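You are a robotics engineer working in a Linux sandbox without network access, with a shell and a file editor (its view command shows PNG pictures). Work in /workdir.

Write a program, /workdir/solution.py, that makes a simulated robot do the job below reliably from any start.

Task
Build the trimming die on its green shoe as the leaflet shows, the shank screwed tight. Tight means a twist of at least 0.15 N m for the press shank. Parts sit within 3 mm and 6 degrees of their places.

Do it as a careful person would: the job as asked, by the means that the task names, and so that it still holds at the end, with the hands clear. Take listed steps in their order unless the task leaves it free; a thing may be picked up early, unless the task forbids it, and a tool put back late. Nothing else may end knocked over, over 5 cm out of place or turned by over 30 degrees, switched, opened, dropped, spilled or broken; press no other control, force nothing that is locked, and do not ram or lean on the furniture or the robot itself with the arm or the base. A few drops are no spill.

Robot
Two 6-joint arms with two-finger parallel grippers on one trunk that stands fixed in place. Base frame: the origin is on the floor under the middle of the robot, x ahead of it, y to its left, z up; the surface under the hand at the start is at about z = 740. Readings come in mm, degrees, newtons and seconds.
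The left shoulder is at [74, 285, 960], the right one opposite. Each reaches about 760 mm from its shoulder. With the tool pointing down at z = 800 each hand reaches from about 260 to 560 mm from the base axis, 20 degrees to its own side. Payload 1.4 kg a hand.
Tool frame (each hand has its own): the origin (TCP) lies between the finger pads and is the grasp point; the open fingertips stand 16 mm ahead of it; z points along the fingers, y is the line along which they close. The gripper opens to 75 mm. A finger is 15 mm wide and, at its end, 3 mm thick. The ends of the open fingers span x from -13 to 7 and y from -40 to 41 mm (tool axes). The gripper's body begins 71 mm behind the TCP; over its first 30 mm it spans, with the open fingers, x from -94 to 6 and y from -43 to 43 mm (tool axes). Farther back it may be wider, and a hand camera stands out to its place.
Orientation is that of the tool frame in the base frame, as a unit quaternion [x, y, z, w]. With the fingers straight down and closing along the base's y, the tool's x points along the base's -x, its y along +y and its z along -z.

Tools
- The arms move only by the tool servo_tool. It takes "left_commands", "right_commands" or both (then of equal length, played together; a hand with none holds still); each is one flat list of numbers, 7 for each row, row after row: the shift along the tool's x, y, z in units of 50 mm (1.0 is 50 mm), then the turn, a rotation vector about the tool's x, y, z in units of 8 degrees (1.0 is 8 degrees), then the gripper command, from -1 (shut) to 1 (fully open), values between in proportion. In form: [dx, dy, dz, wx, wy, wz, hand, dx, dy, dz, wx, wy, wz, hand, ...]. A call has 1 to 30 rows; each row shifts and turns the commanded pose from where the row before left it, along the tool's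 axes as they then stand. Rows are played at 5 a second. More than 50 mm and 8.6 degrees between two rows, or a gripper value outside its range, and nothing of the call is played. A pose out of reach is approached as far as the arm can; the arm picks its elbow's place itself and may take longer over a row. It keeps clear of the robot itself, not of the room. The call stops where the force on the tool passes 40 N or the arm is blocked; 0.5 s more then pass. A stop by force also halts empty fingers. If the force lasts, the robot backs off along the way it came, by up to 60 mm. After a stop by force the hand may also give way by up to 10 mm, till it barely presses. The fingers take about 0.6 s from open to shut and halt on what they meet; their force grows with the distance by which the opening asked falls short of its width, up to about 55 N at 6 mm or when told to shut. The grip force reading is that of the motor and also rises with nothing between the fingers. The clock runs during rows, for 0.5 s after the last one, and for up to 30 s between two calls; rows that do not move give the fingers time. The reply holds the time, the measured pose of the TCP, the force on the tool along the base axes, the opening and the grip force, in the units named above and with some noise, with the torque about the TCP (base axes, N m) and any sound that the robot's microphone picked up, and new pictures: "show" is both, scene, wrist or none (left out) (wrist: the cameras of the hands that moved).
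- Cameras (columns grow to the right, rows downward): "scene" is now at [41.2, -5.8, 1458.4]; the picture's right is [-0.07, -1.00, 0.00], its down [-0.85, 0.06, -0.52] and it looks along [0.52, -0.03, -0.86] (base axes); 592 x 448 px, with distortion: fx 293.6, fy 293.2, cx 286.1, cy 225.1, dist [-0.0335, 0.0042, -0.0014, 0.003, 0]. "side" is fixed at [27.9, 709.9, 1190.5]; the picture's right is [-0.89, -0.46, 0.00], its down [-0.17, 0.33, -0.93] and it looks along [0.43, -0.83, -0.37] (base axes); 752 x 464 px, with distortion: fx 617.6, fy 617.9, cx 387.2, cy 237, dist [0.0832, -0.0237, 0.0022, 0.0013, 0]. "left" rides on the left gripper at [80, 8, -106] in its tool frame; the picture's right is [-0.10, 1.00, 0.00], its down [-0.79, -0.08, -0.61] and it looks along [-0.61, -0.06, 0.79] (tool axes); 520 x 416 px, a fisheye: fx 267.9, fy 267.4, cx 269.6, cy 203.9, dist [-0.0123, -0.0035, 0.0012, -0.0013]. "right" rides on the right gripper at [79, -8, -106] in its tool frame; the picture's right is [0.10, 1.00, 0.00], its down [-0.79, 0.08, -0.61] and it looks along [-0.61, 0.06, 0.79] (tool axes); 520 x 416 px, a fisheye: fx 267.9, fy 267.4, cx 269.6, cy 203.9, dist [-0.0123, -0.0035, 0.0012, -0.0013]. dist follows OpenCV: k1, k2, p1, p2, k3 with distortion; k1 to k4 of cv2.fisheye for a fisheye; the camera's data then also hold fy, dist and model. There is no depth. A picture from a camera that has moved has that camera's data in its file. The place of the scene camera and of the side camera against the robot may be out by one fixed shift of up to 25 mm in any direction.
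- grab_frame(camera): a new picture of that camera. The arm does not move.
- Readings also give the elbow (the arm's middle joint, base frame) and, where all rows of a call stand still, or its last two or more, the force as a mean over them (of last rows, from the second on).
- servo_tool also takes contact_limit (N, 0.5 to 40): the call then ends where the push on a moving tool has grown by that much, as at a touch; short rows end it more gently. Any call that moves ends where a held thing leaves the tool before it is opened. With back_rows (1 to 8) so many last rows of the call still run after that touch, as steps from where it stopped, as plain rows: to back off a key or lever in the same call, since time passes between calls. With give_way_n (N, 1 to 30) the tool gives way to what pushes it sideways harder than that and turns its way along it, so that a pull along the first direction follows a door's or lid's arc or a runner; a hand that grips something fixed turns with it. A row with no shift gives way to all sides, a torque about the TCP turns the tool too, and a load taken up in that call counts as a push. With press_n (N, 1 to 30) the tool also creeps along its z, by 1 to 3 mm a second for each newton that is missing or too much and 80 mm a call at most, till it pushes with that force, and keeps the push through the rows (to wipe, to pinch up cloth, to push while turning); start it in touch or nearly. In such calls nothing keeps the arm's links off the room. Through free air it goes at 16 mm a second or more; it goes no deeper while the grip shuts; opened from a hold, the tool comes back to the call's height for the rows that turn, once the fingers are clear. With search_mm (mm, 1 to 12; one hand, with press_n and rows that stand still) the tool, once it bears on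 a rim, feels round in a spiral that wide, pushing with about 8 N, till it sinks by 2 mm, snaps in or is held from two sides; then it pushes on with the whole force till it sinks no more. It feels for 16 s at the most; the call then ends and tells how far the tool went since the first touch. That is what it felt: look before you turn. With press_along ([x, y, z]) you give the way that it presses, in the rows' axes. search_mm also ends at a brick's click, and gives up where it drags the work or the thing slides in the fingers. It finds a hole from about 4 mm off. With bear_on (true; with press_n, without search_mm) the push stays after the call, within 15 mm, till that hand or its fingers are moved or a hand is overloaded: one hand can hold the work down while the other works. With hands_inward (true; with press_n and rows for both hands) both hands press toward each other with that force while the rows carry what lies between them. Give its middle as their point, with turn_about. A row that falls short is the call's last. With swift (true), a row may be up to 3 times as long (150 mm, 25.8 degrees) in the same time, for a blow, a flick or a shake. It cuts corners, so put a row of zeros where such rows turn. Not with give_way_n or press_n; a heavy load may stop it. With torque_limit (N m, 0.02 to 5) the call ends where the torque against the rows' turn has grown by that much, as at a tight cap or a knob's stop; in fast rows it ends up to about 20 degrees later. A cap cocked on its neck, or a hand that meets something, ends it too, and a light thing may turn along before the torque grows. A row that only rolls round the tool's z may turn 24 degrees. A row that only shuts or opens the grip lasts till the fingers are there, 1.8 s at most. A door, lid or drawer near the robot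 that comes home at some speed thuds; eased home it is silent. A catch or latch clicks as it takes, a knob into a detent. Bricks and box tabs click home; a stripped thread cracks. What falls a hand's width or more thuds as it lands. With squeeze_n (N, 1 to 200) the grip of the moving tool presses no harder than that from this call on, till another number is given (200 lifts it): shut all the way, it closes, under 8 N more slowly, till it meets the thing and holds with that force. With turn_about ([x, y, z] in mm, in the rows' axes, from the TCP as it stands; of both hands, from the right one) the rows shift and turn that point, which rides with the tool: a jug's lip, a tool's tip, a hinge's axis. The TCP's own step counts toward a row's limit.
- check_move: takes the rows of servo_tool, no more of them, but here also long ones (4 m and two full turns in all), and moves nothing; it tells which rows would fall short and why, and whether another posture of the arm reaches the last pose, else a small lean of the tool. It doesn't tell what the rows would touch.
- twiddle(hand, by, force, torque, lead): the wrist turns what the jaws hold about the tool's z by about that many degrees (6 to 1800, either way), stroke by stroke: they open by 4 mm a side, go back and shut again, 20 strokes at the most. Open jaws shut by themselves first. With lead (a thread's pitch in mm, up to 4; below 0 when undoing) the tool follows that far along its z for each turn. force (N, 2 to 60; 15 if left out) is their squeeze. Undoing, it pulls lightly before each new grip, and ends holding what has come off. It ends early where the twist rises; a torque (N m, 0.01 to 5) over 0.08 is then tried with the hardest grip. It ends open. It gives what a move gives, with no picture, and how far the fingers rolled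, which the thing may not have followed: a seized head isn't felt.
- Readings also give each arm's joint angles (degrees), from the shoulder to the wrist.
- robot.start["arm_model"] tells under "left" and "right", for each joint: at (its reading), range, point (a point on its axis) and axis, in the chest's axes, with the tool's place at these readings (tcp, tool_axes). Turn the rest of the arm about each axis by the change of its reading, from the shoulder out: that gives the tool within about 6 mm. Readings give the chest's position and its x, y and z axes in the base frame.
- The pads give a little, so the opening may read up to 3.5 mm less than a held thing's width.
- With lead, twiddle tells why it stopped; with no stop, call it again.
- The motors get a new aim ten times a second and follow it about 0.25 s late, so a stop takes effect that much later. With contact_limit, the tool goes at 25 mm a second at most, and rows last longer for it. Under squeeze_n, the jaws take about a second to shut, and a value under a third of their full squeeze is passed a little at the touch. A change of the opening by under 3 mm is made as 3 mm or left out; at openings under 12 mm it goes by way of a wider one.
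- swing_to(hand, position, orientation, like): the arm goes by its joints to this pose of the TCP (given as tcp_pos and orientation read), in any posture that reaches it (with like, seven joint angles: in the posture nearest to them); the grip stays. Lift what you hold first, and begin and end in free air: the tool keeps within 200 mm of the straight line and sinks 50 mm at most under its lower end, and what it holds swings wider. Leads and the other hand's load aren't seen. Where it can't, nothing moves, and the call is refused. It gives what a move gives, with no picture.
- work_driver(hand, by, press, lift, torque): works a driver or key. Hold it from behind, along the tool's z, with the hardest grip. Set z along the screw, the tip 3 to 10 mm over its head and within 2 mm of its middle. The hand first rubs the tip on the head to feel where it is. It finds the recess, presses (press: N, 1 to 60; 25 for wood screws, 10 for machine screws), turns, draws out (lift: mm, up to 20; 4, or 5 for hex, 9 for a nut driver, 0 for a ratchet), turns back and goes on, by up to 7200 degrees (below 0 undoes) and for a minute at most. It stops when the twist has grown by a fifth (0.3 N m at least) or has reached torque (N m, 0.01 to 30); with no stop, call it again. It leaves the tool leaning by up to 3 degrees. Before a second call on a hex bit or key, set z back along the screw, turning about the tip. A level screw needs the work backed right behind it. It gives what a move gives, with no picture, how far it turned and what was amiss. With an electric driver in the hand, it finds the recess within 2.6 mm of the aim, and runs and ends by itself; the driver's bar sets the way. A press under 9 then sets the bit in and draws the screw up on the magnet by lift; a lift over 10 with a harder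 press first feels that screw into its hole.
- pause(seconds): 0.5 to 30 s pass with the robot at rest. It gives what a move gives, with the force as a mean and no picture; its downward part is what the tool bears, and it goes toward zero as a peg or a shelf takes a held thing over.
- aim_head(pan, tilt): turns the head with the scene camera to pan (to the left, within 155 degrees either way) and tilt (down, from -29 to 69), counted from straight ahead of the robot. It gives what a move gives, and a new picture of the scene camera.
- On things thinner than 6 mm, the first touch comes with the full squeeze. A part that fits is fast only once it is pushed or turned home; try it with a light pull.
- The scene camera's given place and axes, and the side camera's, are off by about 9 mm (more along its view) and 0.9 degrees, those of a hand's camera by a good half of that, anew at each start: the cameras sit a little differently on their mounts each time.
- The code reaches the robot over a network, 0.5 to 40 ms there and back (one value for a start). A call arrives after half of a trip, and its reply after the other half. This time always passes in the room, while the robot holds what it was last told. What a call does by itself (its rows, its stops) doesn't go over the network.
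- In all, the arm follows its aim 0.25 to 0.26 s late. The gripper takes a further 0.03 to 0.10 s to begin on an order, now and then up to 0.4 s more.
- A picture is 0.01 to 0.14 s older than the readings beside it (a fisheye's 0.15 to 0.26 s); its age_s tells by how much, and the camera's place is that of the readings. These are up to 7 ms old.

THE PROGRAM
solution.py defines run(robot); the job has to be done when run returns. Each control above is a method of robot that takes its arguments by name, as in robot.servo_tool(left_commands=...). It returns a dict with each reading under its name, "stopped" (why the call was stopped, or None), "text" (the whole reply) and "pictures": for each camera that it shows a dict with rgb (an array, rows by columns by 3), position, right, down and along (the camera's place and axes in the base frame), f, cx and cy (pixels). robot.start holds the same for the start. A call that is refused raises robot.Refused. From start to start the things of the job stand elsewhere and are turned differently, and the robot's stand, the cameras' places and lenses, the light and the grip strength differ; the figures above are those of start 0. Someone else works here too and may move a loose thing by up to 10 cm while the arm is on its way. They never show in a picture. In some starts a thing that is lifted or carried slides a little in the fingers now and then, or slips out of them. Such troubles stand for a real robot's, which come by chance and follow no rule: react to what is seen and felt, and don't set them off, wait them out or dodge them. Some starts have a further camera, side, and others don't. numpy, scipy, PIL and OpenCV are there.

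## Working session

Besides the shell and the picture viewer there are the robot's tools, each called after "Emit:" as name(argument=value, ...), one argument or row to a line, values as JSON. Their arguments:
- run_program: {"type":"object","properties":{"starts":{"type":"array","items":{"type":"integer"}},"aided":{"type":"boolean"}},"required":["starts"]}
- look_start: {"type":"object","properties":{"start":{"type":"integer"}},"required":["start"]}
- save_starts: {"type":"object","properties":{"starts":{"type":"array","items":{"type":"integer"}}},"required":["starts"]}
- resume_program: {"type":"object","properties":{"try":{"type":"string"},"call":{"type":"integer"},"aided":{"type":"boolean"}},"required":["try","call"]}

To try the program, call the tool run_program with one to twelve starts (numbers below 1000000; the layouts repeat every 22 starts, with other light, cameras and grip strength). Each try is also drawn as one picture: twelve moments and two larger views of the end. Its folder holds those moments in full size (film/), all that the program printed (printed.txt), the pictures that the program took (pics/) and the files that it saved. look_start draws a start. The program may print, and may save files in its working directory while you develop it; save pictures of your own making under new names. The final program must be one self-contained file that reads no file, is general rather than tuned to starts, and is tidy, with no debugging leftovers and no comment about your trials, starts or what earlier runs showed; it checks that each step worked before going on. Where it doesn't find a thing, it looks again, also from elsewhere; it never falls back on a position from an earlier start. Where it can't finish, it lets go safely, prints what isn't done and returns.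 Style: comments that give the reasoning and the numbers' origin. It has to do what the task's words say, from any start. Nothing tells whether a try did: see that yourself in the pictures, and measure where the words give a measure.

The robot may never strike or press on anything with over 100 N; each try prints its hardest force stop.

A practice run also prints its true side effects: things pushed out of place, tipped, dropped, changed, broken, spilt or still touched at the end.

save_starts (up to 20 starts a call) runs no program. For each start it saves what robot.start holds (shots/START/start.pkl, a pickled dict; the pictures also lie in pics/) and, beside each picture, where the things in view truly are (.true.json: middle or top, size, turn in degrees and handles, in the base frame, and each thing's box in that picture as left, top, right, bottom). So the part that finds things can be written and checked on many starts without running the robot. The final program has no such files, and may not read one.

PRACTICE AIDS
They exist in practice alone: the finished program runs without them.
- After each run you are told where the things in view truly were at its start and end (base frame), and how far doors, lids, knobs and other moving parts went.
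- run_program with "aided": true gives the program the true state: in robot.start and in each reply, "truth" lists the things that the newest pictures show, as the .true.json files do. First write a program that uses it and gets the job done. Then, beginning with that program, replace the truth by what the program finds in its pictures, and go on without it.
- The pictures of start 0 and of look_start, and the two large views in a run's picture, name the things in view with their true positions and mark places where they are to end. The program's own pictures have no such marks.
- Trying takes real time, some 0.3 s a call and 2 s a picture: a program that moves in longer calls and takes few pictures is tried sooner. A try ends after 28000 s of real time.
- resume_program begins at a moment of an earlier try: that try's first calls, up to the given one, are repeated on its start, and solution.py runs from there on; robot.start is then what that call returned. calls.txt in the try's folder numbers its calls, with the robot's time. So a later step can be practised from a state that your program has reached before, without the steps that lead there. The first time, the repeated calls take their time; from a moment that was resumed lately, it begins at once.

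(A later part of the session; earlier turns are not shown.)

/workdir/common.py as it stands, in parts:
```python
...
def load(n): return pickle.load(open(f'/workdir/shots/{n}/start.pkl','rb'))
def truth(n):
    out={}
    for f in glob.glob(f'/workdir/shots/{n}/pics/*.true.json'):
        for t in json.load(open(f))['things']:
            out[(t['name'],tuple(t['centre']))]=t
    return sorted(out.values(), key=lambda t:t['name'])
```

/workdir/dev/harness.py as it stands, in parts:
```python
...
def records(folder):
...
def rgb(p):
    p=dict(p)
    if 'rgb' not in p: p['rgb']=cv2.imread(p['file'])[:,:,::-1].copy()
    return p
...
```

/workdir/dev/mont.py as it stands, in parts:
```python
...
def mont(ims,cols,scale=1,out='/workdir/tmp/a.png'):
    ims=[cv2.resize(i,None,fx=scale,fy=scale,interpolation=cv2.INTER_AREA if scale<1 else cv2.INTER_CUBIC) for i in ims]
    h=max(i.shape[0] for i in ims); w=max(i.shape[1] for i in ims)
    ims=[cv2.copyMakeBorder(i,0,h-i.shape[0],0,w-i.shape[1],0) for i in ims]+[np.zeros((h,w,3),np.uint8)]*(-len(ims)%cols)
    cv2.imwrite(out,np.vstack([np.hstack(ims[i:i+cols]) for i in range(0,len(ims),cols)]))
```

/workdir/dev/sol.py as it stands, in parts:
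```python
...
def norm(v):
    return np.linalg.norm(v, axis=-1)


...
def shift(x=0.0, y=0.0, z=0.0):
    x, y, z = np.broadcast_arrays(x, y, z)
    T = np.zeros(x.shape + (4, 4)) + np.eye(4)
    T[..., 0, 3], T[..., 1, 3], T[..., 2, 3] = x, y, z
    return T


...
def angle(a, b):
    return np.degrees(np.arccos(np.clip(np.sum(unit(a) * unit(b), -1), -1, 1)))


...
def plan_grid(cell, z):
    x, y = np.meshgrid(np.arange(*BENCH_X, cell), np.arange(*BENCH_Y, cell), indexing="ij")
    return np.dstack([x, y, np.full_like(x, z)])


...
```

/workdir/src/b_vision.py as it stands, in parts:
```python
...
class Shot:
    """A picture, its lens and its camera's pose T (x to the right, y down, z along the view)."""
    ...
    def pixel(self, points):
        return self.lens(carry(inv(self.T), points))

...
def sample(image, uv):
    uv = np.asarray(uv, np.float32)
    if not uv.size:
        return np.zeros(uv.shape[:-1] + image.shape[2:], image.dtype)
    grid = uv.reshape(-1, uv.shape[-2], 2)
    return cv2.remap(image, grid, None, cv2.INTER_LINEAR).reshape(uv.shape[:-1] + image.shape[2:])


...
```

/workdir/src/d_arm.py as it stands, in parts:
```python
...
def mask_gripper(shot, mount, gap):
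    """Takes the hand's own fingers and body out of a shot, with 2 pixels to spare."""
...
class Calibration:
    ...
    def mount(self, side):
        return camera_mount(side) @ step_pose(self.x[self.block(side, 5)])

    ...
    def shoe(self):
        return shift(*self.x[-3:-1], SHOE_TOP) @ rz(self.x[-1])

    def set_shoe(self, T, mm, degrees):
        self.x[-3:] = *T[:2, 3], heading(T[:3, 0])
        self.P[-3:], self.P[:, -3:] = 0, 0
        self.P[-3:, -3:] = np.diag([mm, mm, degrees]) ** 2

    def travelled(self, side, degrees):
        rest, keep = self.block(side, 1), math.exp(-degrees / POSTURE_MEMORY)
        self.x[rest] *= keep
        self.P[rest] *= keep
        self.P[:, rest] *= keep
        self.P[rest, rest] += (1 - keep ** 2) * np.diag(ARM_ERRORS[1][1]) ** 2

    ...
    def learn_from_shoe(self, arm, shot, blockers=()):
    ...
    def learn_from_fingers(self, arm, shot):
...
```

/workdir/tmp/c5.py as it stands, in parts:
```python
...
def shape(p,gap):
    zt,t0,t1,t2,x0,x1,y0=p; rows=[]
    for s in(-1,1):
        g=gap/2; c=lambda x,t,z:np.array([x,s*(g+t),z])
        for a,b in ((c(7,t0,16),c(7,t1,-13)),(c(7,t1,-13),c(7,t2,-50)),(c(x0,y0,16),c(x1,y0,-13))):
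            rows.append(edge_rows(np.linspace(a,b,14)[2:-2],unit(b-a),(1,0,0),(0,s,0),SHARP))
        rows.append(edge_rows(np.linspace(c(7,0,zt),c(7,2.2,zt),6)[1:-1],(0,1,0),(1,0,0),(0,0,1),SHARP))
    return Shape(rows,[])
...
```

Emit:
run_program(
  starts=[0,1,3,5,10,11,12,14],
)

```text
start 0: the program ran to its end; ended at 160 s after 80 calls; force stops 0; side effects: none; picture: runs/010_start0/film.png
truly, at the start (base frame, mm): die shoe middle [521.0, -49.0, 768.0], turned 103.0 degrees; dowel pin middle [428.0, -220.0, 774.0], turned 47.0 degrees; dowel pin middle [395.0, -249.0, 774.0], turned 66.0 degrees; dowel pin middle [412.0, -405.0, 774.0], turned -108.0 degrees; dowel pin middle [664.0, -276.0, 762.0], turned -28.0 degrees; die block middle [328.0, 163.0, 755.0], turned 101.0 degrees; guide pillar middle [596.0, -235.0, 819.0], turned -90.0 degrees; stop collar middle [356.0, -216.0, 764.0], turned 90.0 degrees; die spring middle [472.0, -395.0, 766.0], turned 113.0 degrees; guide bush middle [356.0, -335.0, 761.0], turned 171.0 degrees; die block middle [400.0, 170.0, 761.0], turned -90.0 degrees; guide pillar middle [596.0, -335.0, 819.0], turned -90.0 degrees; stop collar middle [339.0, -273.0, 752.0], turned 60.0 degrees; die spring middle [656.0, -353.0, 754.0], turned -126.0 degrees; guide bush middle [340.0, -143.0, 749.0], turned -45.0 degrees; stripper plate middle [485.0, 240.0, 764.0], turned -90.0 degrees
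truly, at the end (base frame, mm): die shoe middle [521.0, -49.0, 768.0], turned 103.0 degrees; dowel pin middle [428.0, -220.0, 774.0], turned 47.0 degrees; dowel pin middle [395.0, -249.0, 774.0], turned 66.0 degrees; dowel pin middle [412.0, -405.0, 774.0], turned -108.0 degrees; dowel pin middle [664.0, -276.0, 762.0], turned -28.0 degrees; die block middle [328.0, 163.0, 755.0], turned 101.0 degrees; guide pillar middle [596.0, -235.0, 819.0], turned -90.0 degrees; stop collar middle [356.0, -216.0, 764.0], turned 90.0 degrees; die spring middle [472.0, -395.0, 766.0], turned 113.0 degrees; guide bush middle [356.0, -335.0, 761.0], turned 171.0 degrees; die block middle [400.0, 170.0, 761.0], turned -90.0 degrees; guide pillar middle [596.0, -335.0, 819.0], turned -90.0 degrees; stop collar middle [339.0, -273.0, 752.0], turned 60.0 degrees; die spring middle [656.0, -353.0, 754.0], turned -126.0 degrees; guide bush middle [340.0, -143.0, 749.0], turned -45.0 degrees; stripper plate middle [485.0, 240.0, 764.0], turned -90.0 degrees
shoe [517.42 -54.5  102.15]
calls 80 clock 160.3 cpu 2

start 1: the program ran to its end; ended at 159 s after 79 calls; force stops 0; side effects: none; picture: runs/010_start1/film.png
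truly, at the start (base frame, mm): die shoe middle [529.0, -39.0, 768.0], turned 91.0 degrees; dowel pin middle [358.0, -352.0, 774.0], turned 149.0 degrees; dowel pin middle [589.0, -200.0, 774.0], turned -72.0 degrees; dowel pin middle [575.0, -443.0, 774.0], turned 74.0 degrees; dowel pin middle [350.0, -439.0, 774.0], turned 168.0 degrees; die block middle [328.0, 238.0, 761.0], turned 77.0 degrees; guide pillar middle [576.0, -288.0, 819.0], turned -88.0 degrees; stop collar middle [344.0, -396.0, 764.0], turned 174.0 degrees; die spring middle [311.0, -74.0, 754.0], turned 71.0 degrees; guide bush middle [340.0, -131.0, 761.0], turned 88.0 degrees; die block middle [321.0, 93.0, 761.0], turned 152.0 degrees; guide pillar middle [580.0, -388.0, 819.0], turned -88.0 degrees; stop collar middle [408.0, -227.0, 764.0], turned -58.0 degrees; die spring middle [440.0, -273.0, 766.0], turned 7.0 degrees; guide bush middle [322.0, -478.0, 749.0], turned -11.0 degrees; stripper plate middle [448.0, 183.0, 764.0], turned -88.0 degrees
truly, at the end (base frame, mm): die shoe middle [529.0, -39.0, 768.0], turned 91.0 degrees; dowel pin middle [358.0, -352.0, 774.0], turned 149.0 degrees; dowel pin middle [589.0, -200.0, 774.0], turned -72.0 degrees; dowel pin middle [575.0, -443.0, 774.0], turned 74.0 degrees; dowel pin middle [350.0, -439.0, 774.0], turned 168.0 degrees; die block middle [328.0, 238.0, 761.0], turned 77.0 degrees; guide pillar middle [576.0, -288.0, 819.0], turned -88.0 degrees; stop collar middle [344.0, -396.0, 764.0], turned 174.0 degrees; die spring middle [311.0, -74.0, 754.0], turned 71.0 degrees; guide bush middle [340.0, -131.0, 761.0], turned 88.0 degrees; die block middle [321.0, 93.0, 761.0], turned 152.0 degrees; guide pillar middle [580.0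, -388.0, 819.0], turned -88.0 degrees; stop collar middle [408.0, -227.0, 764.0], turned -58.0 degrees; die spring middle [440.0, -273.0, 766.0], turned 7.0 degrees; guide bush middle [322.0, -478.0, 749.0], turned -11.0 degrees; stripper plate middle [448.0, 183.0, 764.0], turned -88.0 degrees
shoe [526.73 -36.69  90.51]
calls 79 clock 158.6 cpu 2

start 3: the program ran to its end; ended at 152 s after 80 calls; force stops 0; side effects: none; picture: runs/010_start3/film.png
truly, at the start (base frame, mm): die shoe middle [530.0, 130.0, 768.0], turned -90.0 degrees; dowel pin middle [612.0, 71.0, 774.0], turned -167.0 degrees; dowel pin middle [649.0, -216.0, 746.0], turned 91.0 degrees; dowel pin middle [338.0, -96.0, 762.0], turned 58.0 degrees; dowel pin middle [453.0, -10.0, 774.0], turned 164.0 degrees; die block middle [350.0, 532.0, 760.0], turned -84.0 degrees; guide pillar middle [596.0, -85.0, 819.0], turned -90.0 degrees; stop collar middle [325.0, -145.0, 752.0], turned -79.0 degrees; die spring middle [431.0, 64.0, 766.0], turned 140.0 degrees; guide bush middle [386.0, -320.0, 749.0], turned -58.0 degrees; die block middle [401.0, 219.0, 761.0], turned 93.0 degrees; guide pillar middle [596.0, -185.0, 819.0], turned -90.0 degrees; stop collar middle [337.0, 86.0, 752.0], turned 49.0 degrees; die spring middle [407.0, -74.0, 766.0], turned 49.0 degrees; guide bush middle [650.0, -121.0, 749.0], turned -159.0 degrees; stripper plate middle [485.0, 390.0, 764.0], turned -90.0 degrees
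truly, at the end (base frame, mm): die shoe middle [530.0, 130.0, 768.0], turned -90.0 degrees; dowel pin middle [612.0, 71.0, 774.0], turned -167.0 degrees; dowel pin middle [649.0, -216.0, 746.0], turned 91.0 degrees; dowel pin middle [338.0, -96.0, 762.0], turned 58.0 degrees; dowel pin middle [453.0, -10.0, 774.0], turned 164.0 degrees; die block middle [350.0, 532.0, 760.0], turned -84.0 degrees; guide pillar middle [596.0, -85.0, 819.0], turned -90.0 degrees; stop collar middle [325.0, -145.0, 752.0], turned -79.0 degrees; die spring middle [431.0, 64.0, 766.0], turned 140.0 degrees; guide bush middle [386.0, -320.0, 749.0], turned -58.0 degrees; die block middle [401.0, 219.0, 761.0], turned 93.0 degrees; guide pillar middle [596.0, -185.0, 819.0], turned -90.0 degrees; stop collar middle [337.0, 86.0, 752.0], turned 49.0 degrees; die spring middle [407.0, -74.0, 766.0], turned 49.0 degrees; guide bush middle [650.0, -121.0, 749.0], turned -159.0 degrees; stripper plate middle [485.0, 390.0, 764.0], turned -90.0 degrees
shoe [529.8  137.79  90.67]
calls 80 clock 152.1 cpu 2

start 5: the program ran to its end; ended at 152 s after 79 calls; force stops 0; side effects: none; picture: runs/010_start5/film.png
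truly, at the start (base frame, mm): die shoe middle [530.0, 130.0, 768.0], turned -90.0 degrees; dowel pin middle [329.0, 23.0, 762.0], turned 12.0 degrees; dowel pin middle [689.0, -156.0, 762.0], turned -100.0 degrees; dowel pin middle [529.0, -255.0, 774.0], turned -77.0 degrees; dowel pin middle [497.0, -119.0, 774.0], turned 90.0 degrees; die block middle [366.0, 360.0, 761.0], turned 41.0 degrees; guide pillar middle [596.0, -85.0, 819.0], turned -90.0 degrees; stop collar middle [329.0, -258.0, 753.0], turned -90.0 degrees; die spring middle [511.0, -310.0, 754.0], turned 80.0 degrees; guide bush middle [432.0, -264.0, 761.0], turned -15.0 degrees; die block middle [403.0, 224.0, 761.0], turned 140.0 degrees; guide pillar middle [596.0, -185.0, 819.0], turned -90.0 degrees; stop collar middle [447.0, -202.0, 764.0], turned -76.0 degrees; die spring middle [651.0, -194.0, 754.0], turned 121.0 degrees; guide bush middle [343.0, -87.0, 750.0], turned 73.0 degrees; stripper plate middle [485.0, 390.0, 764.0], turned -90.0 degrees
truly, at the end (base frame, mm): die shoe middle [530.0, 130.0, 768.0], turned -90.0 degrees; dowel pin middle [329.0, 23.0, 762.0], turned 12.0 degrees; dowel pin middle [689.0, -156.0, 762.0], turned -100.0 degrees; dowel pin middle [529.0, -255.0, 774.0], turned -77.0 degrees; dowel pin middle [497.0, -119.0, 774.0], turned 90.0 degrees; die block middle [366.0, 360.0, 761.0], turned 41.0 degrees; guide pillar middle [596.0, -85.0, 819.0], turned -90.0 degrees; stop collar middle [329.0, -258.0, 753.0], turned -90.0 degrees; die spring middle [511.0, -310.0, 754.0], turned 80.0 degrees; guide bush middle [432.0, -264.0, 761.0], turned -15.0 degrees; die block middle [403.0, 224.0, 761.0], turned 140.0 degrees; guide pillar middle [596.0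, -185.0, 819.0], turned -90.0 degrees; stop collar middle [447.0, -202.0, 764.0], turned -76.0 degrees; die spring middle [651.0, -194.0, 754.0], turned 121.0 degrees; guide bush middle [343.0, -87.0, 750.0], turned 73.0 degrees; stripper plate middle [485.0, 390.0, 764.0], turned -90.0 degrees
shoe [529.59 128.97  89.89]
calls 79 clock 151.6 cpu 2

start 10: the program ran to its end; ended at 175 s after 83 calls; force stops 0; side effects: none; picture: runs/010_start10/film.png
truly, at the start (base frame, mm): die shoe middle [480.0, 80.0, 768.0], turned -90.0 degrees; dowel pin middle [592.0, -160.0, 762.0], turned -161.0 degrees; dowel pin middle [508.0, -71.0, 774.0], turned -16.0 degrees; dowel pin middle [620.0, -192.0, 762.0], turned 76.0 degrees; dowel pin middle [330.0, -54.0, 774.0], turned -26.0 degrees; die block middle [308.0, 370.0, 761.0], turned 167.0 degrees; guide pillar middle [546.0, -135.0, 819.0], turned -90.0 degrees; stop collar middle [417.0, -66.0, 764.0], turned -27.0 degrees; die spring middle [426.0, -245.0, 766.0], turned 11.0 degrees; guide bush middle [362.0, -318.0, 761.0], turned -55.0 degrees; die block middle [379.0, 149.0, 761.0], turned -100.0 degrees; guide pillar middle [546.0, -235.0, 819.0], turned -90.0 degrees; stop collar middle [348.0, -249.0, 764.0], turned -179.0 degrees; die spring middle [459.0, -319.0, 766.0], turned 89.0 degrees; guide bush middle [279.0, 158.0, 749.0], turned 139.0 degrees; stripper plate middle [435.0, 340.0, 764.0], turned -90.0 degrees
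truly, at the end (base frame, mm): die shoe middle [480.0, 80.0, 768.0], turned -90.0 degrees; dowel pin middle [592.0, -160.0, 762.0], turned -161.0 degrees; dowel pin middle [508.0, -71.0, 774.0], turned -16.0 degrees; dowel pin middle [620.0, -192.0, 762.0], turned 76.0 degrees; dowel pin middle [330.0, -54.0, 774.0], turned -26.0 degrees; die block middle [308.0, 370.0, 761.0], turned 167.0 degrees; guide pillar middle [546.0, -135.0, 819.0], turned -90.0 degrees; stop collar middle [417.0, -66.0, 764.0], turned -27.0 degrees; die spring middle [426.0, -245.0, 766.0], turned 11.0 degrees; guide bush middle [362.0, -318.0, 761.0], turned -55.0 degrees; die block middle [379.0, 149.0, 761.0], turned -100.0 degrees; guide pillar middle [546.0, -235.0, 819.0], turned -90.0 degrees; stop collar middle [348.0, -249.0, 764.0], turned -179.0 degrees; die spring middle [459.0, -319.0, 766.0], turned 89.0 degrees; guide bush middle [279.0, 158.0, 749.0], turned 139.0 degrees; stripper plate middle [435.0, 340.0, 764.0], turned -90.0 degrees
shoe [482.22  84.62  90.35]
calls 83 clock 174.4 cpu 2

start 11: the program ran to its end; ended at 171 s after 83 calls; force stops 0; side effects: none; picture: runs/010_start11/film.png
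truly, at the start (base frame, mm): die shoe middle [473.0, 59.0, 768.0], turned 99.0 degrees; dowel pin middle [569.0, -28.0, 774.0], turned -45.0 degrees; dowel pin middle [263.0, -197.0, 762.0], turned 37.0 degrees; dowel pin middle [376.0, -348.0, 774.0], turned -125.0 degrees; dowel pin middle [313.0, -311.0, 774.0], turned 99.0 degrees; die block middle [337.0, 301.0, 761.0], turned 93.0 degrees; guide pillar middle [546.0, -185.0, 819.0], turned -90.0 degrees; stop collar middle [604.0, -247.0, 752.0], turned 52.0 degrees; die spring middle [364.0, -403.0, 754.0], turned -81.0 degrees; guide bush middle [280.0, 44.0, 749.0], turned 76.0 degrees; die block middle [361.0, 95.0, 761.0], turned 101.0 degrees; guide pillar middle [546.0, -285.0, 819.0], turned -90.0 degrees; stop collar middle [287.0, -235.0, 752.0], turned 78.0 degrees; die spring middle [353.0, -203.0, 766.0], turned -115.0 degrees; guide bush middle [271.0, 116.0, 749.0], turned 170.0 degrees; stripper plate middle [435.0, 290.0, 764.0], turned -90.0 degrees
truly, at the end (base frame, mm): die shoe middle [473.0, 59.0, 768.0], turned 99.0 degrees; dowel pin middle [569.0, -28.0, 774.0], turned -45.0 degrees; dowel pin middle [263.0, -197.0, 762.0], turned 37.0 degrees; dowel pin middle [376.0, -348.0, 774.0], turned -125.0 degrees; dowel pin middle [313.0, -311.0, 774.0], turned 99.0 degrees; die block middle [337.0, 301.0, 761.0], turned 93.0 degrees; guide pillar middle [546.0, -185.0, 819.0], turned -90.0 degrees; stop collar middle [604.0, -247.0, 752.0], turned 52.0 degrees; die spring middle [364.0, -403.0, 754.0], turned -81.0 degrees; guide bush middle [280.0, 44.0, 749.0], turned 76.0 degrees; die block middle [361.0, 95.0, 761.0], turned 101.0 degrees; guide pillar middle [546.0, -285.0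, 819.0], turned -90.0 degrees; stop collar middle [287.0, -235.0, 752.0], turned 78.0 degrees; die spring middle [353.0, -203.0, 766.0], turned -115.0 degrees; guide bush middle [271.0, 116.0, 749.0], turned 170.0 degrees; stripper plate middle [435.0, 290.0, 764.0], turned -90.0 degrees
shoe [476.27  64.69  99.79]
calls 83 clock 170.8 cpu 2

start 12: the program ran to its end; ended at 158 s after 82 calls; force stops 0; side effects: none; picture: runs/010_start12/film.png
truly, at the start (base frame, mm): die shoe middle [530.0, 30.0, 768.0], turned -90.0 degrees; dowel pin middle [447.0, -110.0, 774.0], turned -33.0 degrees; dowel pin middle [604.0, -383.0, 762.0], turned -19.0 degrees; dowel pin middle [570.0, -110.0, 774.0], turned 177.0 degrees; dowel pin middle [328.0, -318.0, 762.0], turned -26.0 degrees; die block middle [334.0, 83.0, 756.0], turned -73.0 degrees; guide pillar middle [596.0, -185.0, 819.0], turned -90.0 degrees; stop collar middle [522.0, -109.0, 764.0], turned 57.0 degrees; die spring middle [551.0, -400.0, 754.0], turned 174.0 degrees; guide bush middle [320.0, -7.0, 749.0], turned 155.0 degrees; die block middle [365.0, 408.0, 761.0], turned -71.0 degrees; guide pillar middle [596.0, -285.0, 819.0], turned -90.0 degrees; stop collar middle [362.0, -138.0, 764.0], turned -98.0 degrees; die spring middle [428.0, -325.0, 766.0], turned 110.0 degrees; guide bush middle [382.0, -351.0, 761.0], turned -93.0 degrees; stripper plate middle [485.0, 290.0, 764.0], turned -90.0 degrees
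truly, at the end (base frame, mm): die shoe middle [530.0, 30.0, 768.0], turned -90.0 degrees; dowel pin middle [447.0, -110.0, 774.0], turned -33.0 degrees; dowel pin middle [604.0, -383.0, 762.0], turned -19.0 degrees; dowel pin middle [570.0, -110.0, 774.0], turned 177.0 degrees; dowel pin middle [328.0, -318.0, 762.0], turned -26.0 degrees; die block middle [334.0, 83.0, 756.0], turned -73.0 degrees; guide pillar middle [596.0, -185.0, 819.0], turned -90.0 degrees; stop collar middle [522.0, -109.0, 764.0], turned 57.0 degrees; die spring middle [551.0, -400.0, 754.0], turned 174.0 degrees; guide bush middle [320.0, -7.0, 749.0], turned 155.0 degrees; die block middle [365.0, 408.0, 761.0], turned -71.0 degrees; guide pillar middle [596.0, -285.0, 819.0], turned -90.0 degrees; stop collar middle [362.0, -138.0, 764.0], turned -98.0 degrees; die spring middle [428.0, -325.0, 766.0], turned 110.0 degrees; guide bush middle [382.0, -351.0, 761.0], turned -93.0 degrees; stripper plate middle [485.0, 290.0, 764.0], turned -90.0 degrees
shoe [529.77  37.19  90.7 ]
calls 82 clock 158.3 cpu 2

start 14: the program ran to its end; ended at 173 s after 83 calls; force stops 0; side effects: none; picture: runs/010_start14/film.png
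truly, at the start (base frame, mm): die shoe middle [483.0, 63.0, 768.0], turned 83.0 degrees; dowel pin middle [262.0, 93.0, 762.0], turned 78.0 degrees; dowel pin middle [430.0, -220.0, 774.0], turned -96.0 degrees; dowel pin middle [362.0, -300.0, 774.0], turned 115.0 degrees; dowel pin middle [258.0, -213.0, 762.0], turned 65.0 degrees; die block middle [301.0, 398.0, 761.0], turned -148.0 degrees; guide pillar middle [549.0, -124.0, 819.0], turned -89.0 degrees; stop collar middle [290.0, 45.0, 752.0], turned -143.0 degrees; die spring middle [415.0, -293.0, 766.0], turned 43.0 degrees; guide bush middle [426.0, -168.0, 761.0], turned -96.0 degrees; die block middle [338.0, 253.0, 761.0], turned -57.0 degrees; guide pillar middle [550.0, -224.0, 819.0], turned -89.0 degrees; stop collar middle [367.0, 159.0, 764.0], turned 81.0 degrees; die spring middle [266.0, -151.0, 754.0], turned 47.0 degrees; guide bush middle [352.0, -184.0, 761.0], turned -52.0 degrees; stripper plate middle [433.0, 349.0, 764.0], turned -89.0 degrees
truly, at the end (base frame, mm): die shoe middle [483.0, 63.0, 768.0], turned 83.0 degrees; dowel pin middle [262.0, 93.0, 762.0], turned 78.0 degrees; dowel pin middle [430.0, -220.0, 774.0], turned -96.0 degrees; dowel pin middle [362.0, -300.0, 774.0], turned 115.0 degrees; dowel pin middle [258.0, -213.0, 762.0], turned 65.0 degrees; die block middle [301.0, 398.0, 761.0], turned -148.0 degrees; guide pillar middle [549.0, -124.0, 819.0], turned -89.0 degrees; stop collar middle [290.0, 45.0, 752.0], turned -143.0 degrees; die spring middle [415.0, -293.0, 766.0], turned 43.0 degrees; guide bush middle [426.0, -168.0, 761.0], turned -96.0 degrees; die block middle [338.0, 253.0, 761.0], turned -57.0 degrees; guide pillar middle [550.0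, -224.0, 819.0], turned -89.0 degrees; stop collar middle [367.0, 159.0, 764.0], turned 81.0 degrees; die spring middle [266.0, -151.0, 754.0], turned 47.0 degrees; guide bush middle [352.0, -184.0, 761.0], turned -52.0 degrees; stripper plate middle [433.0, 349.0, 764.0], turned -89.0 degrees
shoe [482.74  62.56  82.64]
calls 83 clock 172.8 cpu 2
```

Emit:
run_program(
  starts=[15,16,17,18,19,20,21],
)

```text
start 15: the program ran to its end; ended at 165 s after 82 calls; force stops 0; side effects: none; picture: runs/011_start15/film.png
truly, at the start (base frame, mm): die shoe middle [480.0, -70.0, 768.0], turned -90.0 degrees; dowel pin middle [428.0, -291.0, 774.0], turned -167.0 degrees; dowel pin middle [576.0, -493.0, 746.0], turned 6.0 degrees; dowel pin middle [322.0, -163.0, 774.0], turned -2.0 degrees; dowel pin middle [607.0, -358.0, 762.0], turned -46.0 degrees; die block middle [327.0, 247.0, 761.0], turned -162.0 degrees; guide pillar middle [546.0, -285.0, 819.0], turned -90.0 degrees; stop collar middle [279.0, -96.0, 752.0], turned 107.0 degrees; die spring middle [613.0, -312.0, 754.0], turned -82.0 degrees; guide bush middle [274.0, -362.0, 749.0], turned 69.0 degrees; die block middle [421.0, 335.0, 759.0], turned -180.0 degrees; guide pillar middle [546.0, -385.0, 819.0], turned -90.0 degrees; stop collar middle [393.0, 29.0, 764.0], turned 134.0 degrees; die spring middle [472.0, -496.0, 753.0], turned -174.0 degrees; guide bush middle [359.0, -378.0, 761.0], turned 67.0 degrees; stripper plate middle [435.0, 190.0, 764.0], turned -90.0 degrees
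truly, at the end (base frame, mm): die shoe middle [480.0, -70.0, 768.0], turned -90.0 degrees; dowel pin middle [428.0, -291.0, 774.0], turned -167.0 degrees; dowel pin middle [576.0, -493.0, 746.0], turned 6.0 degrees; dowel pin middle [322.0, -163.0, 774.0], turned -2.0 degrees; dowel pin middle [607.0, -358.0, 762.0], turned -46.0 degrees; die block middle [327.0, 247.0, 761.0], turned -162.0 degrees; guide pillar middle [546.0, -285.0, 819.0], turned -90.0 degrees; stop collar middle [279.0, -96.0, 752.0], turned 107.0 degrees; die spring middle [613.0, -312.0, 754.0], turned -82.0 degrees; guide bush middle [274.0, -362.0, 749.0], turned 69.0 degrees; die block middle [421.0, 335.0, 759.0], turned -180.0 degrees; guide pillar middle [546.0, -385.0, 819.0], turned -90.0 degrees; stop collar middle [393.0, 29.0, 764.0], turned 134.0 degrees; die spring middle [472.0, -496.0, 753.0], turned -174.0 degrees; guide bush middle [359.0, -378.0, 761.0], turned 67.0 degrees; stripper plate middle [435.0, 190.0, 764.0], turned -90.0 degrees
shoe [477.17 -64.09  90.82]
calls 82 clock 165.1 cpu 2

start 16: the program ran to its end; ended at 137 s after 76 calls; force stops 0; side effects: none; picture: runs/011_start16/film.png
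truly, at the start (base frame, mm): die shoe middle [580.0, -70.0, 768.0], turned -90.0 degrees; dowel pin middle [382.0, -396.0, 762.0], turned 145.0 degrees; dowel pin middle [370.0, -279.0, 762.0], turned 166.0 degrees; dowel pin middle [739.0, -363.0, 762.0], turned -96.0 degrees; dowel pin middle [481.0, -214.0, 774.0], turned 147.0 degrees; die block middle [450.0, 260.0, 761.0], turned -90.0 degrees; guide pillar middle [646.0, -285.0, 819.0], turned -90.0 degrees; stop collar middle [431.0, -324.0, 764.0], turned -114.0 degrees; die spring middle [418.0, -142.0, 766.0], turned -177.0 degrees; guide bush middle [663.0, -101.0, 761.0], turned 179.0 degrees; die block middle [415.0, 32.0, 761.0], turned -169.0 degrees; guide pillar middle [646.0, -385.0, 819.0], turned -90.0 degrees; stop collar middle [413.0, -435.0, 764.0], turned -150.0 degrees; die spring middle [699.0, -320.0, 754.0], turned 145.0 degrees; guide bush middle [503.0, -410.0, 761.0], turned 106.0 degrees; stripper plate middle [535.0, 190.0, 764.0], turned -90.0 degrees
truly, at the end (base frame, mm): die shoe middle [580.0, -70.0, 768.0], turned -90.0 degrees; dowel pin middle [382.0, -396.0, 762.0], turned 145.0 degrees; dowel pin middle [370.0, -279.0, 762.0], turned 166.0 degrees; dowel pin middle [739.0, -363.0, 762.0], turned -96.0 degrees; dowel pin middle [481.0, -214.0, 774.0], turned 147.0 degrees; die block middle [450.0, 260.0, 761.0], turned -90.0 degrees; guide pillar middle [646.0, -285.0, 819.0], turned -90.0 degrees; stop collar middle [431.0, -324.0, 764.0], turned -114.0 degrees; die spring middle [418.0, -142.0, 766.0], turned -177.0 degrees; guide bush middle [663.0, -101.0, 761.0], turned 179.0 degrees; die block middle [415.0, 32.0, 761.0], turned -169.0 degrees; guide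 pillar middle [646.0, -385.0, 819.0], turned -90.0 degrees; stop collar middle [413.0, -435.0, 764.0], turned -150.0 degrees; die spring middle [699.0, -320.0, 754.0], turned 145.0 degrees; guide bush middle [503.0, -410.0, 761.0], turned 106.0 degrees; stripper plate middle [535.0, 190.0, 764.0], turned -90.0 degrees
shoe [578.5  -77.01  89.25]
calls 76 clock 136.5 cpu 2

start 17: the program ran to its end; ended at 144 s after 77 calls; force stops 0; side effects: none; picture: runs/011_start17/film.png
truly, at the start (base frame, mm): die shoe middle [530.0, -20.0, 768.0], turned -90.0 degrees; dowel pin middle [305.0, 29.0, 762.0], turned 47.0 degrees; dowel pin middle [488.0, -328.0, 758.0], turned -95.0 degrees; dowel pin middle [387.0, -109.0, 774.0], turned 8.0 degrees; dowel pin middle [443.0, -121.0, 774.0], turned -44.0 degrees; die block middle [381.0, 310.0, 761.0], turned 111.0 degrees; guide pillar middle [596.0, -235.0, 819.0], turned -90.0 degrees; stop collar middle [365.0, -198.0, 764.0], turned -125.0 degrees; die spring middle [323.0, -115.0, 754.0], turned -16.0 degrees; guide bush middle [371.0, -390.0, 761.0], turned 156.0 degrees; die block middle [343.0, 182.0, 758.0], turned 68.0 degrees; guide pillar middle [596.0, -335.0, 819.0], turned -90.0 degrees; stop collar middle [574.0, -155.0, 764.0], turned 156.0 degrees; die spring middle [478.0, -307.0, 766.0], turned -27.0 degrees; guide bush middle [687.0, -303.0, 749.0], turned -86.0 degrees; stripper plate middle [485.0, 240.0, 764.0], turned -90.0 degrees
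truly, at the end (base frame, mm): die shoe middle [530.0, -20.0, 768.0], turned -90.0 degrees; dowel pin middle [305.0, 29.0, 762.0], turned 47.0 degrees; dowel pin middle [488.0, -328.0, 758.0], turned -95.0 degrees; dowel pin middle [387.0, -109.0, 774.0], turned 8.0 degrees; dowel pin middle [443.0, -121.0, 774.0], turned -44.0 degrees; die block middle [381.0, 310.0, 761.0], turned 111.0 degrees; guide pillar middle [596.0, -235.0, 819.0], turned -90.0 degrees; stop collar middle [365.0, -198.0, 764.0], turned -125.0 degrees; die spring middle [323.0, -115.0, 754.0], turned -16.0 degrees; guide bush middle [371.0, -390.0, 761.0], turned 156.0 degrees; die block middle [343.0, 182.0, 758.0], turned 68.0 degrees; guide pillar middle [596.0, -335.0, 819.0], turned -90.0 degrees; stop collar middle [574.0, -155.0, 764.0], turned 156.0 degrees; die spring middle [478.0, -307.0, 766.0], turned -27.0 degrees; guide bush middle [687.0, -303.0, 749.0], turned -86.0 degrees; stripper plate middle [485.0, 240.0, 764.0], turned -90.0 degrees
shoe [523.32 -17.47  90.12]
calls 77 clock 143.6 cpu 2

start 18: the program ran to its end; ended at 168 s after 83 calls; force stops 0; side effects: none; picture: runs/011_start18/film.png
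truly, at the start (base frame, mm): die shoe middle [473.0, 59.0, 768.0], turned -90.0 degrees; dowel pin middle [330.0, 34.0, 774.0], turned -38.0 degrees; dowel pin middle [596.0, -261.0, 762.0], turned -172.0 degrees; dowel pin middle [561.0, -44.0, 774.0], turned -86.0 degrees; dowel pin middle [273.0, -161.0, 746.0], turned 87.0 degrees; die block middle [306.0, 378.0, 761.0], turned -121.0 degrees; guide pillar middle [540.0, -156.0, 819.0], turned -90.0 degrees; stop collar middle [318.0, 97.0, 764.0], turned -10.0 degrees; die spring middle [337.0, -358.0, 754.0], turned -107.0 degrees; guide bush middle [468.0, -329.0, 761.0], turned -84.0 degrees; die block middle [301.0, 230.0, 761.0], turned 176.0 degrees; guide pillar middle [540.0, -256.0, 819.0], turned -90.0 degrees; stop collar middle [430.0, -214.0, 764.0], turned 119.0 degrees; die spring middle [626.0, -326.0, 754.0], turned -79.0 degrees; guide bush middle [369.0, 40.0, 761.0], turned 100.0 degrees; stripper plate middle [427.0, 319.0, 764.0], turned -90.0 degrees
truly, at the end (base frame, mm): die shoe middle [473.0, 59.0, 768.0], turned -90.0 degrees; dowel pin middle [330.0, 34.0, 774.0], turned -38.0 degrees; dowel pin middle [596.0, -261.0, 762.0], turned -172.0 degrees; dowel pin middle [561.0, -44.0, 774.0], turned -86.0 degrees; dowel pin middle [273.0, -161.0, 746.0], turned 87.0 degrees; die block middle [306.0, 378.0, 761.0], turned -121.0 degrees; guide pillar middle [540.0, -156.0, 819.0], turned -90.0 degrees; stop collar middle [318.0, 97.0, 764.0], turned -10.0 degrees; die spring middle [337.0, -358.0, 754.0], turned -107.0 degrees; guide bush middle [468.0, -329.0, 761.0], turned -84.0 degrees; die block middle [301.0, 230.0, 761.0], turned 176.0 degrees; guide pillar middle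 [540.0, -256.0, 819.0], turned -90.0 degrees; stop collar middle [430.0, -214.0, 764.0], turned 119.0 degrees; die spring middle [626.0, -326.0, 754.0], turned -79.0 degrees; guide bush middle [369.0, 40.0, 761.0], turned 100.0 degrees; stripper plate middle [427.0, 319.0, 764.0], turned -90.0 degrees
shoe [475.51  61.21  90.38]
calls 83 clock 167.9 cpu 3

start 19: the program ran to its end; ended at 160 s after 79 calls; force stops 0; side effects: none; picture: runs/011_start19/film.png
truly, at the start (base frame, mm): die shoe middle [483.0, -89.0, 768.0], turned 71.0 degrees; dowel pin middle [352.0, -477.0, 762.0], turned 63.0 degrees; dowel pin middle [310.0, -269.0, 774.0], turned 171.0 degrees; dowel pin middle [397.0, -330.0, 774.0], turned -1.0 degrees; dowel pin middle [594.0, -408.0, 762.0], turned 81.0 degrees; die block middle [306.0, 352.0, 757.0], turned -44.0 degrees; guide pillar middle [546.0, -285.0, 819.0], turned -90.0 degrees; stop collar middle [339.0, -52.0, 764.0], turned -53.0 degrees; die spring middle [568.0, -463.0, 766.0], turned 171.0 degrees; guide bush middle [432.0, -513.0, 749.0], turned 165.0 degrees; die block middle [320.0, 210.0, 761.0], turned 92.0 degrees; guide pillar middle [546.0, -385.0, 819.0], turned -90.0 degrees; stop collar middle [335.0, -408.0, 764.0], turned -125.0 degrees; die spring middle [282.0, -386.0, 754.0], turned -15.0 degrees; guide bush middle [362.0, -276.0, 761.0], turned 5.0 degrees; stripper plate middle [435.0, 190.0, 764.0], turned -90.0 degrees
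truly, at the end (base frame, mm): die shoe middle [483.0, -89.0, 768.0], turned 71.0 degrees; dowel pin middle [352.0, -477.0, 762.0], turned 63.0 degrees; dowel pin middle [310.0, -269.0, 774.0], turned 171.0 degrees; dowel pin middle [397.0, -330.0, 774.0], turned -1.0 degrees; dowel pin middle [594.0, -408.0, 762.0], turned 81.0 degrees; die block middle [306.0, 352.0, 757.0], turned -44.0 degrees; guide pillar middle [546.0, -285.0, 819.0], turned -90.0 degrees; stop collar middle [339.0, -52.0, 764.0], turned -53.0 degrees; die spring middle [568.0, -463.0, 766.0], turned 171.0 degrees; guide bush middle [432.0, -513.0, 749.0], turned 165.0 degrees; die block middle [320.0, 210.0, 761.0], turned 92.0 degrees; guide pillar middle [546.0, -385.0, 819.0], turned -90.0 degrees; stop collar middle [335.0, -408.0, 764.0], turned -125.0 degrees; die spring middle [282.0, -386.0, 754.0], turned -15.0 degrees; guide bush middle [362.0, -276.0, 761.0], turned 5.0 degrees; stripper plate middle [435.0, 190.0, 764.0], turned -90.0 degrees
shoe [489.35 -85.83  71.75]
calls 79 clock 160.0 cpu 2

start 20: the program ran to its end; ended at 174 s after 82 calls; force stops 0; side effects: none; picture: runs/011_start20/film.png
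truly, at the start (base frame, mm): die shoe middle [481.0, 39.0, 768.0], turned -90.0 degrees; dowel pin middle [544.0, -112.0, 774.0], turned -128.0 degrees; dowel pin middle [598.0, -297.0, 746.0], turned 91.0 degrees; dowel pin middle [276.0, -68.0, 762.0], turned -46.0 degrees; dowel pin middle [336.0, -124.0, 774.0], turned 51.0 degrees; die block middle [363.0, 380.0, 761.0], turned -81.0 degrees; guide pillar middle [547.0, -176.0, 819.0], turned -90.0 degrees; stop collar middle [333.0, 80.0, 764.0], turned 54.0 degrees; die spring middle [262.0, -207.0, 754.0], turned 145.0 degrees; guide bush middle [569.0, -373.0, 750.0], turned 127.0 degrees; die block middle [344.0, 180.0, 761.0], turned 162.0 degrees; guide pillar middle [547.0, -276.0, 819.0], turned -90.0 degrees; stop collar middle [430.0, -139.0, 764.0], turned 33.0 degrees; die spring middle [638.0, -327.0, 754.0], turned -25.0 degrees; guide bush middle [477.0, -413.0, 749.0], turned 107.0 degrees; stripper plate middle [436.0, 299.0, 764.0], turned -90.0 degrees
truly, at the end (base frame, mm): die shoe middle [481.0, 39.0, 768.0], turned -90.0 degrees; dowel pin middle [544.0, -112.0, 774.0], turned -128.0 degrees; dowel pin middle [598.0, -297.0, 746.0], turned 91.0 degrees; dowel pin middle [276.0, -68.0, 762.0], turned -46.0 degrees; dowel pin middle [336.0, -124.0, 774.0], turned 51.0 degrees; die block middle [363.0, 380.0, 761.0], turned -81.0 degrees; guide pillar middle [547.0, -176.0, 819.0], turned -90.0 degrees; stop collar middle [333.0, 80.0, 764.0], turned 54.0 degrees; die spring middle [262.0, -207.0, 754.0], turned 145.0 degrees; guide bush middle [569.0, -373.0, 750.0], turned 127.0 degrees; die block middle [344.0, 180.0, 761.0], turned 162.0 degrees; guide pillar middle [547.0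, -276.0, 819.0], turned -90.0 degrees; stop collar middle [430.0, -139.0, 764.0], turned 33.0 degrees; die spring middle [638.0, -327.0, 754.0], turned -25.0 degrees; guide bush middle [477.0, -413.0, 749.0], turned 107.0 degrees; stripper plate middle [436.0, 299.0, 764.0], turned -90.0 degrees
shoe [479.36  40.    90.34]
calls 82 clock 173.5 cpu 2

start 21: the program ran to its end; ended at 163 s after 81 calls; force stops 0; side effects: none; picture: runs/011_start21/film.png
truly, at the start (base frame, mm): die shoe middle [530.0, 130.0, 768.0], turned -90.0 degrees; dowel pin middle [330.0, -207.0, 746.0], turned 90.0 degrees; dowel pin middle [490.0, -11.0, 774.0], turned -103.0 degrees; dowel pin middle [434.0, -186.0, 774.0], turned 153.0 degrees; die block middle [440.0, 546.0, 757.0], turned -165.0 degrees; guide pillar middle [596.0, -85.0, 819.0], turned -90.0 degrees; stop collar middle [362.0, 64.0, 764.0], turned 21.0 degrees; die spring middle [649.0, -128.0, 754.0], turned -31.0 degrees; guide bush middle [430.0, 220.0, 761.0], turned 45.0 degrees; die block middle [332.0, 378.0, 756.0], turned 72.0 degrees; guide pillar middle [596.0, -185.0, 819.0], turned -90.0 degrees; stop collar middle [615.0, -12.0, 764.0], turned -80.0 degrees; die spring middle [479.0, -291.0, 754.0], turned -64.0 degrees; guide bush middle [362.0, -248.0, 761.0], turned 37.0 degrees; stripper plate middle [485.0, 390.0, 764.0], turned -90.0 degrees; punch plate middle [575.0, 390.0, 765.0], turned -90.0 degrees
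truly, at the end (base frame, mm): die shoe middle [530.0, 130.0, 768.0], turned -90.0 degrees; dowel pin middle [330.0, -207.0, 746.0], turned 90.0 degrees; dowel pin middle [490.0, -11.0, 774.0], turned -103.0 degrees; dowel pin middle [434.0, -186.0, 774.0], turned 153.0 degrees; dowel pin middle [680.0, -218.0, 762.0], turned -173.0 degrees; die block middle [440.0, 546.0, 757.0], turned -165.0 degrees; guide pillar middle [596.0, -85.0, 819.0], turned -90.0 degrees; stop collar middle [362.0, 64.0, 764.0], turned 21.0 degrees; die spring middle [649.0, -128.0, 754.0], turned -31.0 degrees; guide bush middle [430.0, 220.0, 761.0], turned 45.0 degrees; die block middle [332.0, 378.0, 756.0], turned 72.0 degrees; guide pillar middle [596.0, -185.0, 819.0], turned -90.0 degrees; stop collar middle [615.0, -12.0, 764.0], turned -80.0 degrees; die spring middle [479.0, -291.0, 754.0], turned -64.0 degrees; guide bush middle [362.0, -248.0, 761.0], turned 37.0 degrees; stripper plate middle [485.0, 390.0, 764.0], turned -90.0 degrees
shoe [532.36 125.68  89.64]
calls 81 clock 163.2 cpu 2
```

```bash
cd /workdir; cat > tmp/c6.py <<'E'
import sys; sys.path[:0]=['/workdir','/workdir/tmp']
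from c2 import *; from common import *
data={}
for d in sorted(glob.glob('runs/0*/states.pkl')):
    d=os.path.dirname(d); n=int(d.split('start')[1]); L=records(d); states=pickle.load(open(d+'/states.pkl','rb'))[0]
    t=[t for t in truth(n) if t['name']=='die shoe'][0]; tr=np.r_[t['centre'][:2],t['yaw']%180]
    cal=Calibration(); cal.set_shoe(shift(*tr[:2])@rz(tr[2]),.3,.3); cnt={}; sc=[]
    class A:
        def camera(a): return cal.camera(a.side,a.q,a.way)
    for k,h,tag,q,way,gap in states:
        a=A(); a.side,a.q,a.way,a.gap=SIDES[h],q,way,gap; cal.travelled(a.side,100); cnt[h]=cnt.get(h,0)+1
        sh=Shot(rgb(L[k][2]['pictures'][h]))
        if cnt[h]<3 and not cal.learn_from_fingers(a,sh): print('fingers failed',n,h)
        sh.T=a.camera(); mask_gripper(sh,cal.mount(a.side),gap); f=cal.learn_from_shoe(a,sh)
        if tag=='cal' and not f.used: print('unused',n,h,cnt[h],'%.2f'%f.score,f.count)
    for s in(1,-1): cal.travelled(s,1000)
    data[n]=dict(shoe=cal.shoe(),x=cal.x,P=cal.P,shots=[dict(pic=L[k][2]['pictures'][h],T=cal.camera(SIDES[h],q,way),mount=cal.mount(SIDES[h]),gap=gap,tag=tag,side=SIDES[h]) for k,h,tag,q,way,gap in states])
pickle.dump(data,open('tmp/survey.pkl','wb'))
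E
python3 tmp/c6.py; cat > dev/data.py <<'E'
import sys; sys.path[:0]=['/workdir','/workdir/dev']
from harness import *; from sol import *; from common import *; from mont import mont
DATA=pickle.load(open('/workdir/tmp/survey.pkl','rb'))
def shots(n,tag=None):
    out=[]
    for s in DATA[n]['shots']:
        if tag and s['tag']!=tag: continue
        p=dict(s['pic']); p['file']=os.path.join('/workdir',p['file']); sh=Shot(rgb(p),s['T']); mask_gripper(sh,s['mount'],s['gap']); out.append(sh)
    return out
def gam(im,g=.7): return np.ascontiguousarray((255*(im[:,:,::-1]/255.)**g).astype(np.uint8))
def mosaic(S,z=755,cell=1.5):
    g=plan_grid(cell,z); best=np.zeros(g.shape[:2]); im=np.zeros(g.shape,np.uint8)
    for s in S:
        u=s.pixel(g); v=s.T[:3,3]-g; w=(sample(s.free,u)>0)*(v[...,2]/norm(v))**6/norm(v); m=w>best; im[m]=sample(s.rgb,u)[m]; best[m]=w[m]
    return gam(im[::-1,::-1])
def crop(sh,p,r=30,k=4,T=None):
    u=sh.pixel(np.array([p],float))[0]; o=np.round(u).astype(int)-r
    im=cv2.warpAffine(sh.rgb,np.float32([[k,0,-o[0]*k+(k-1)/2],[0,k,-o[1]*k+(k-1)/2]]),(2*r*k,2*r*k),flags=cv2.INTER_CUBIC)
    return gam(im),lambda uv:np.round((uv-o)*k+(k-1)/2).astype(int)
E
python3 -c "
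import sys; sys.path[:0]=['dev']
from data import *
mont([mosaic(shots(n)) for n in (0,3,5,16)],2)"
```

```text
(no output)
```

View /workdir/tmp/a.png

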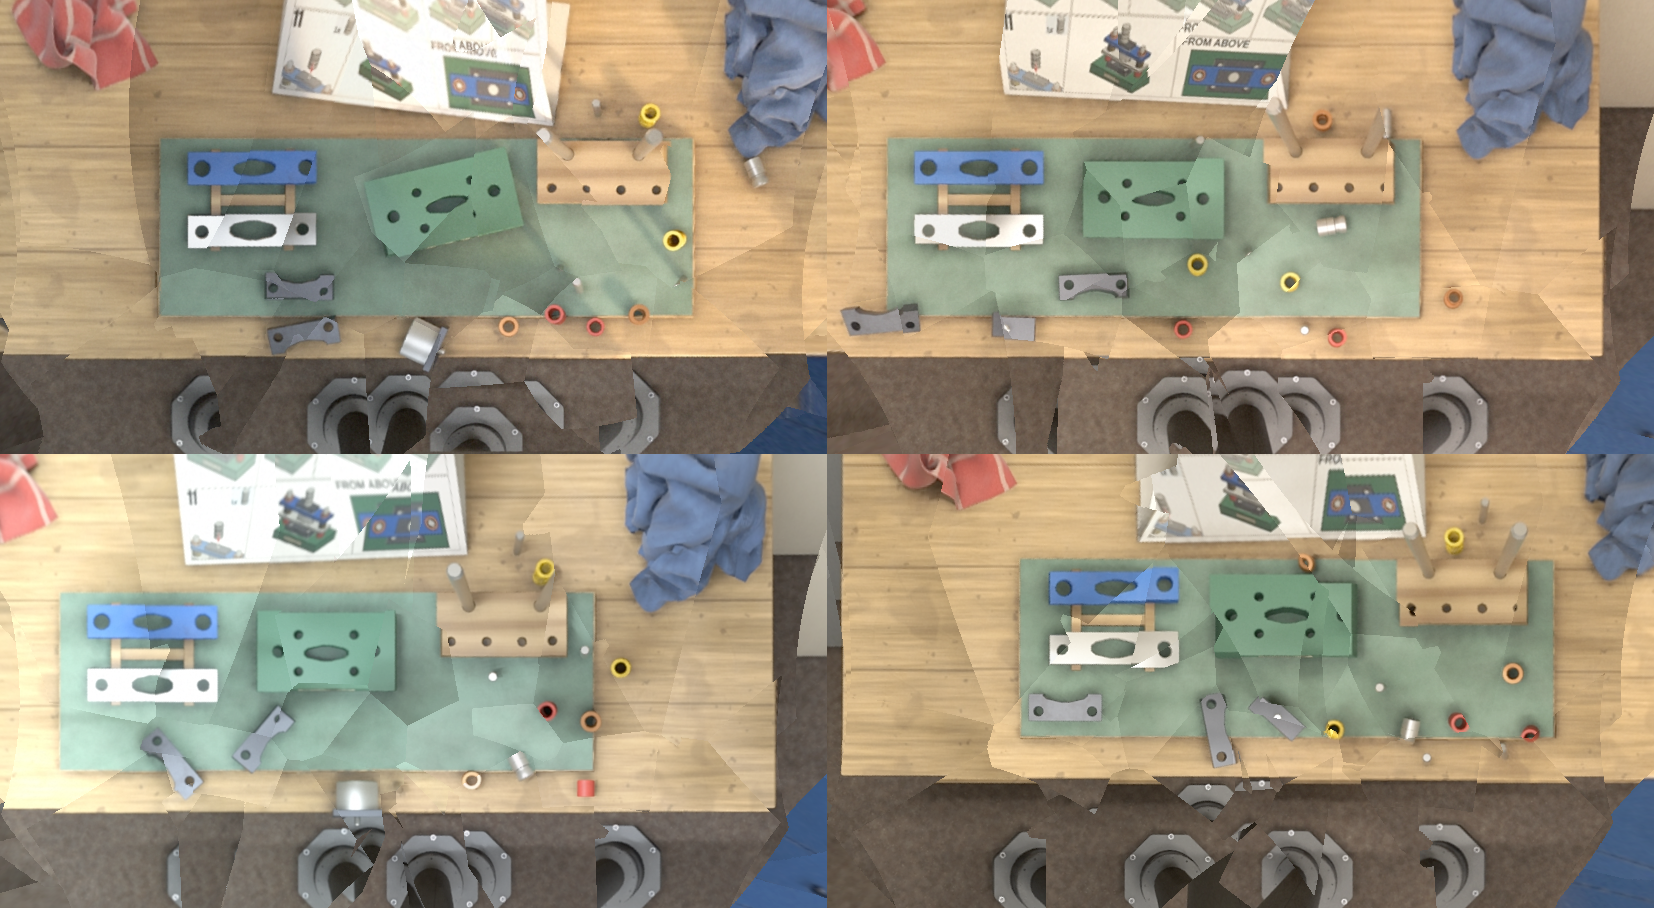

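```bash
cd /workdir; python3 -c "
import sys; sys.path[:0]=['dev']
from data import *
def best(n,p,k=4,el=(0,60)):
    S=shots(n); p=np.array(p,float); c=[s for s in S if sample(s.free,s.pixel(p+np.array([[0,0,0],[25,25,0],[-25,25,0],[25,-25,0],[-25,-25,0]]))).all() and el[0]<angle(s.T[:3,3]-p,UP)<el[1]]
    c.sort(key=lambda s:norm(s.T[:3,3]-p)); return [crop(s,p,42,3)[0] for s in c[:k]]
ims=best(0,(318,-20,758),6)+best(16,(435,-55,780),6,(15,60))+best(3,(492,-138,764),3)+best(5,(362,-160,764),3)+best(16,(450,260,761),3)+best(16,(418,-142,766),3,(20,60))
mont(ims,6)"
```

```text
(no output)
```

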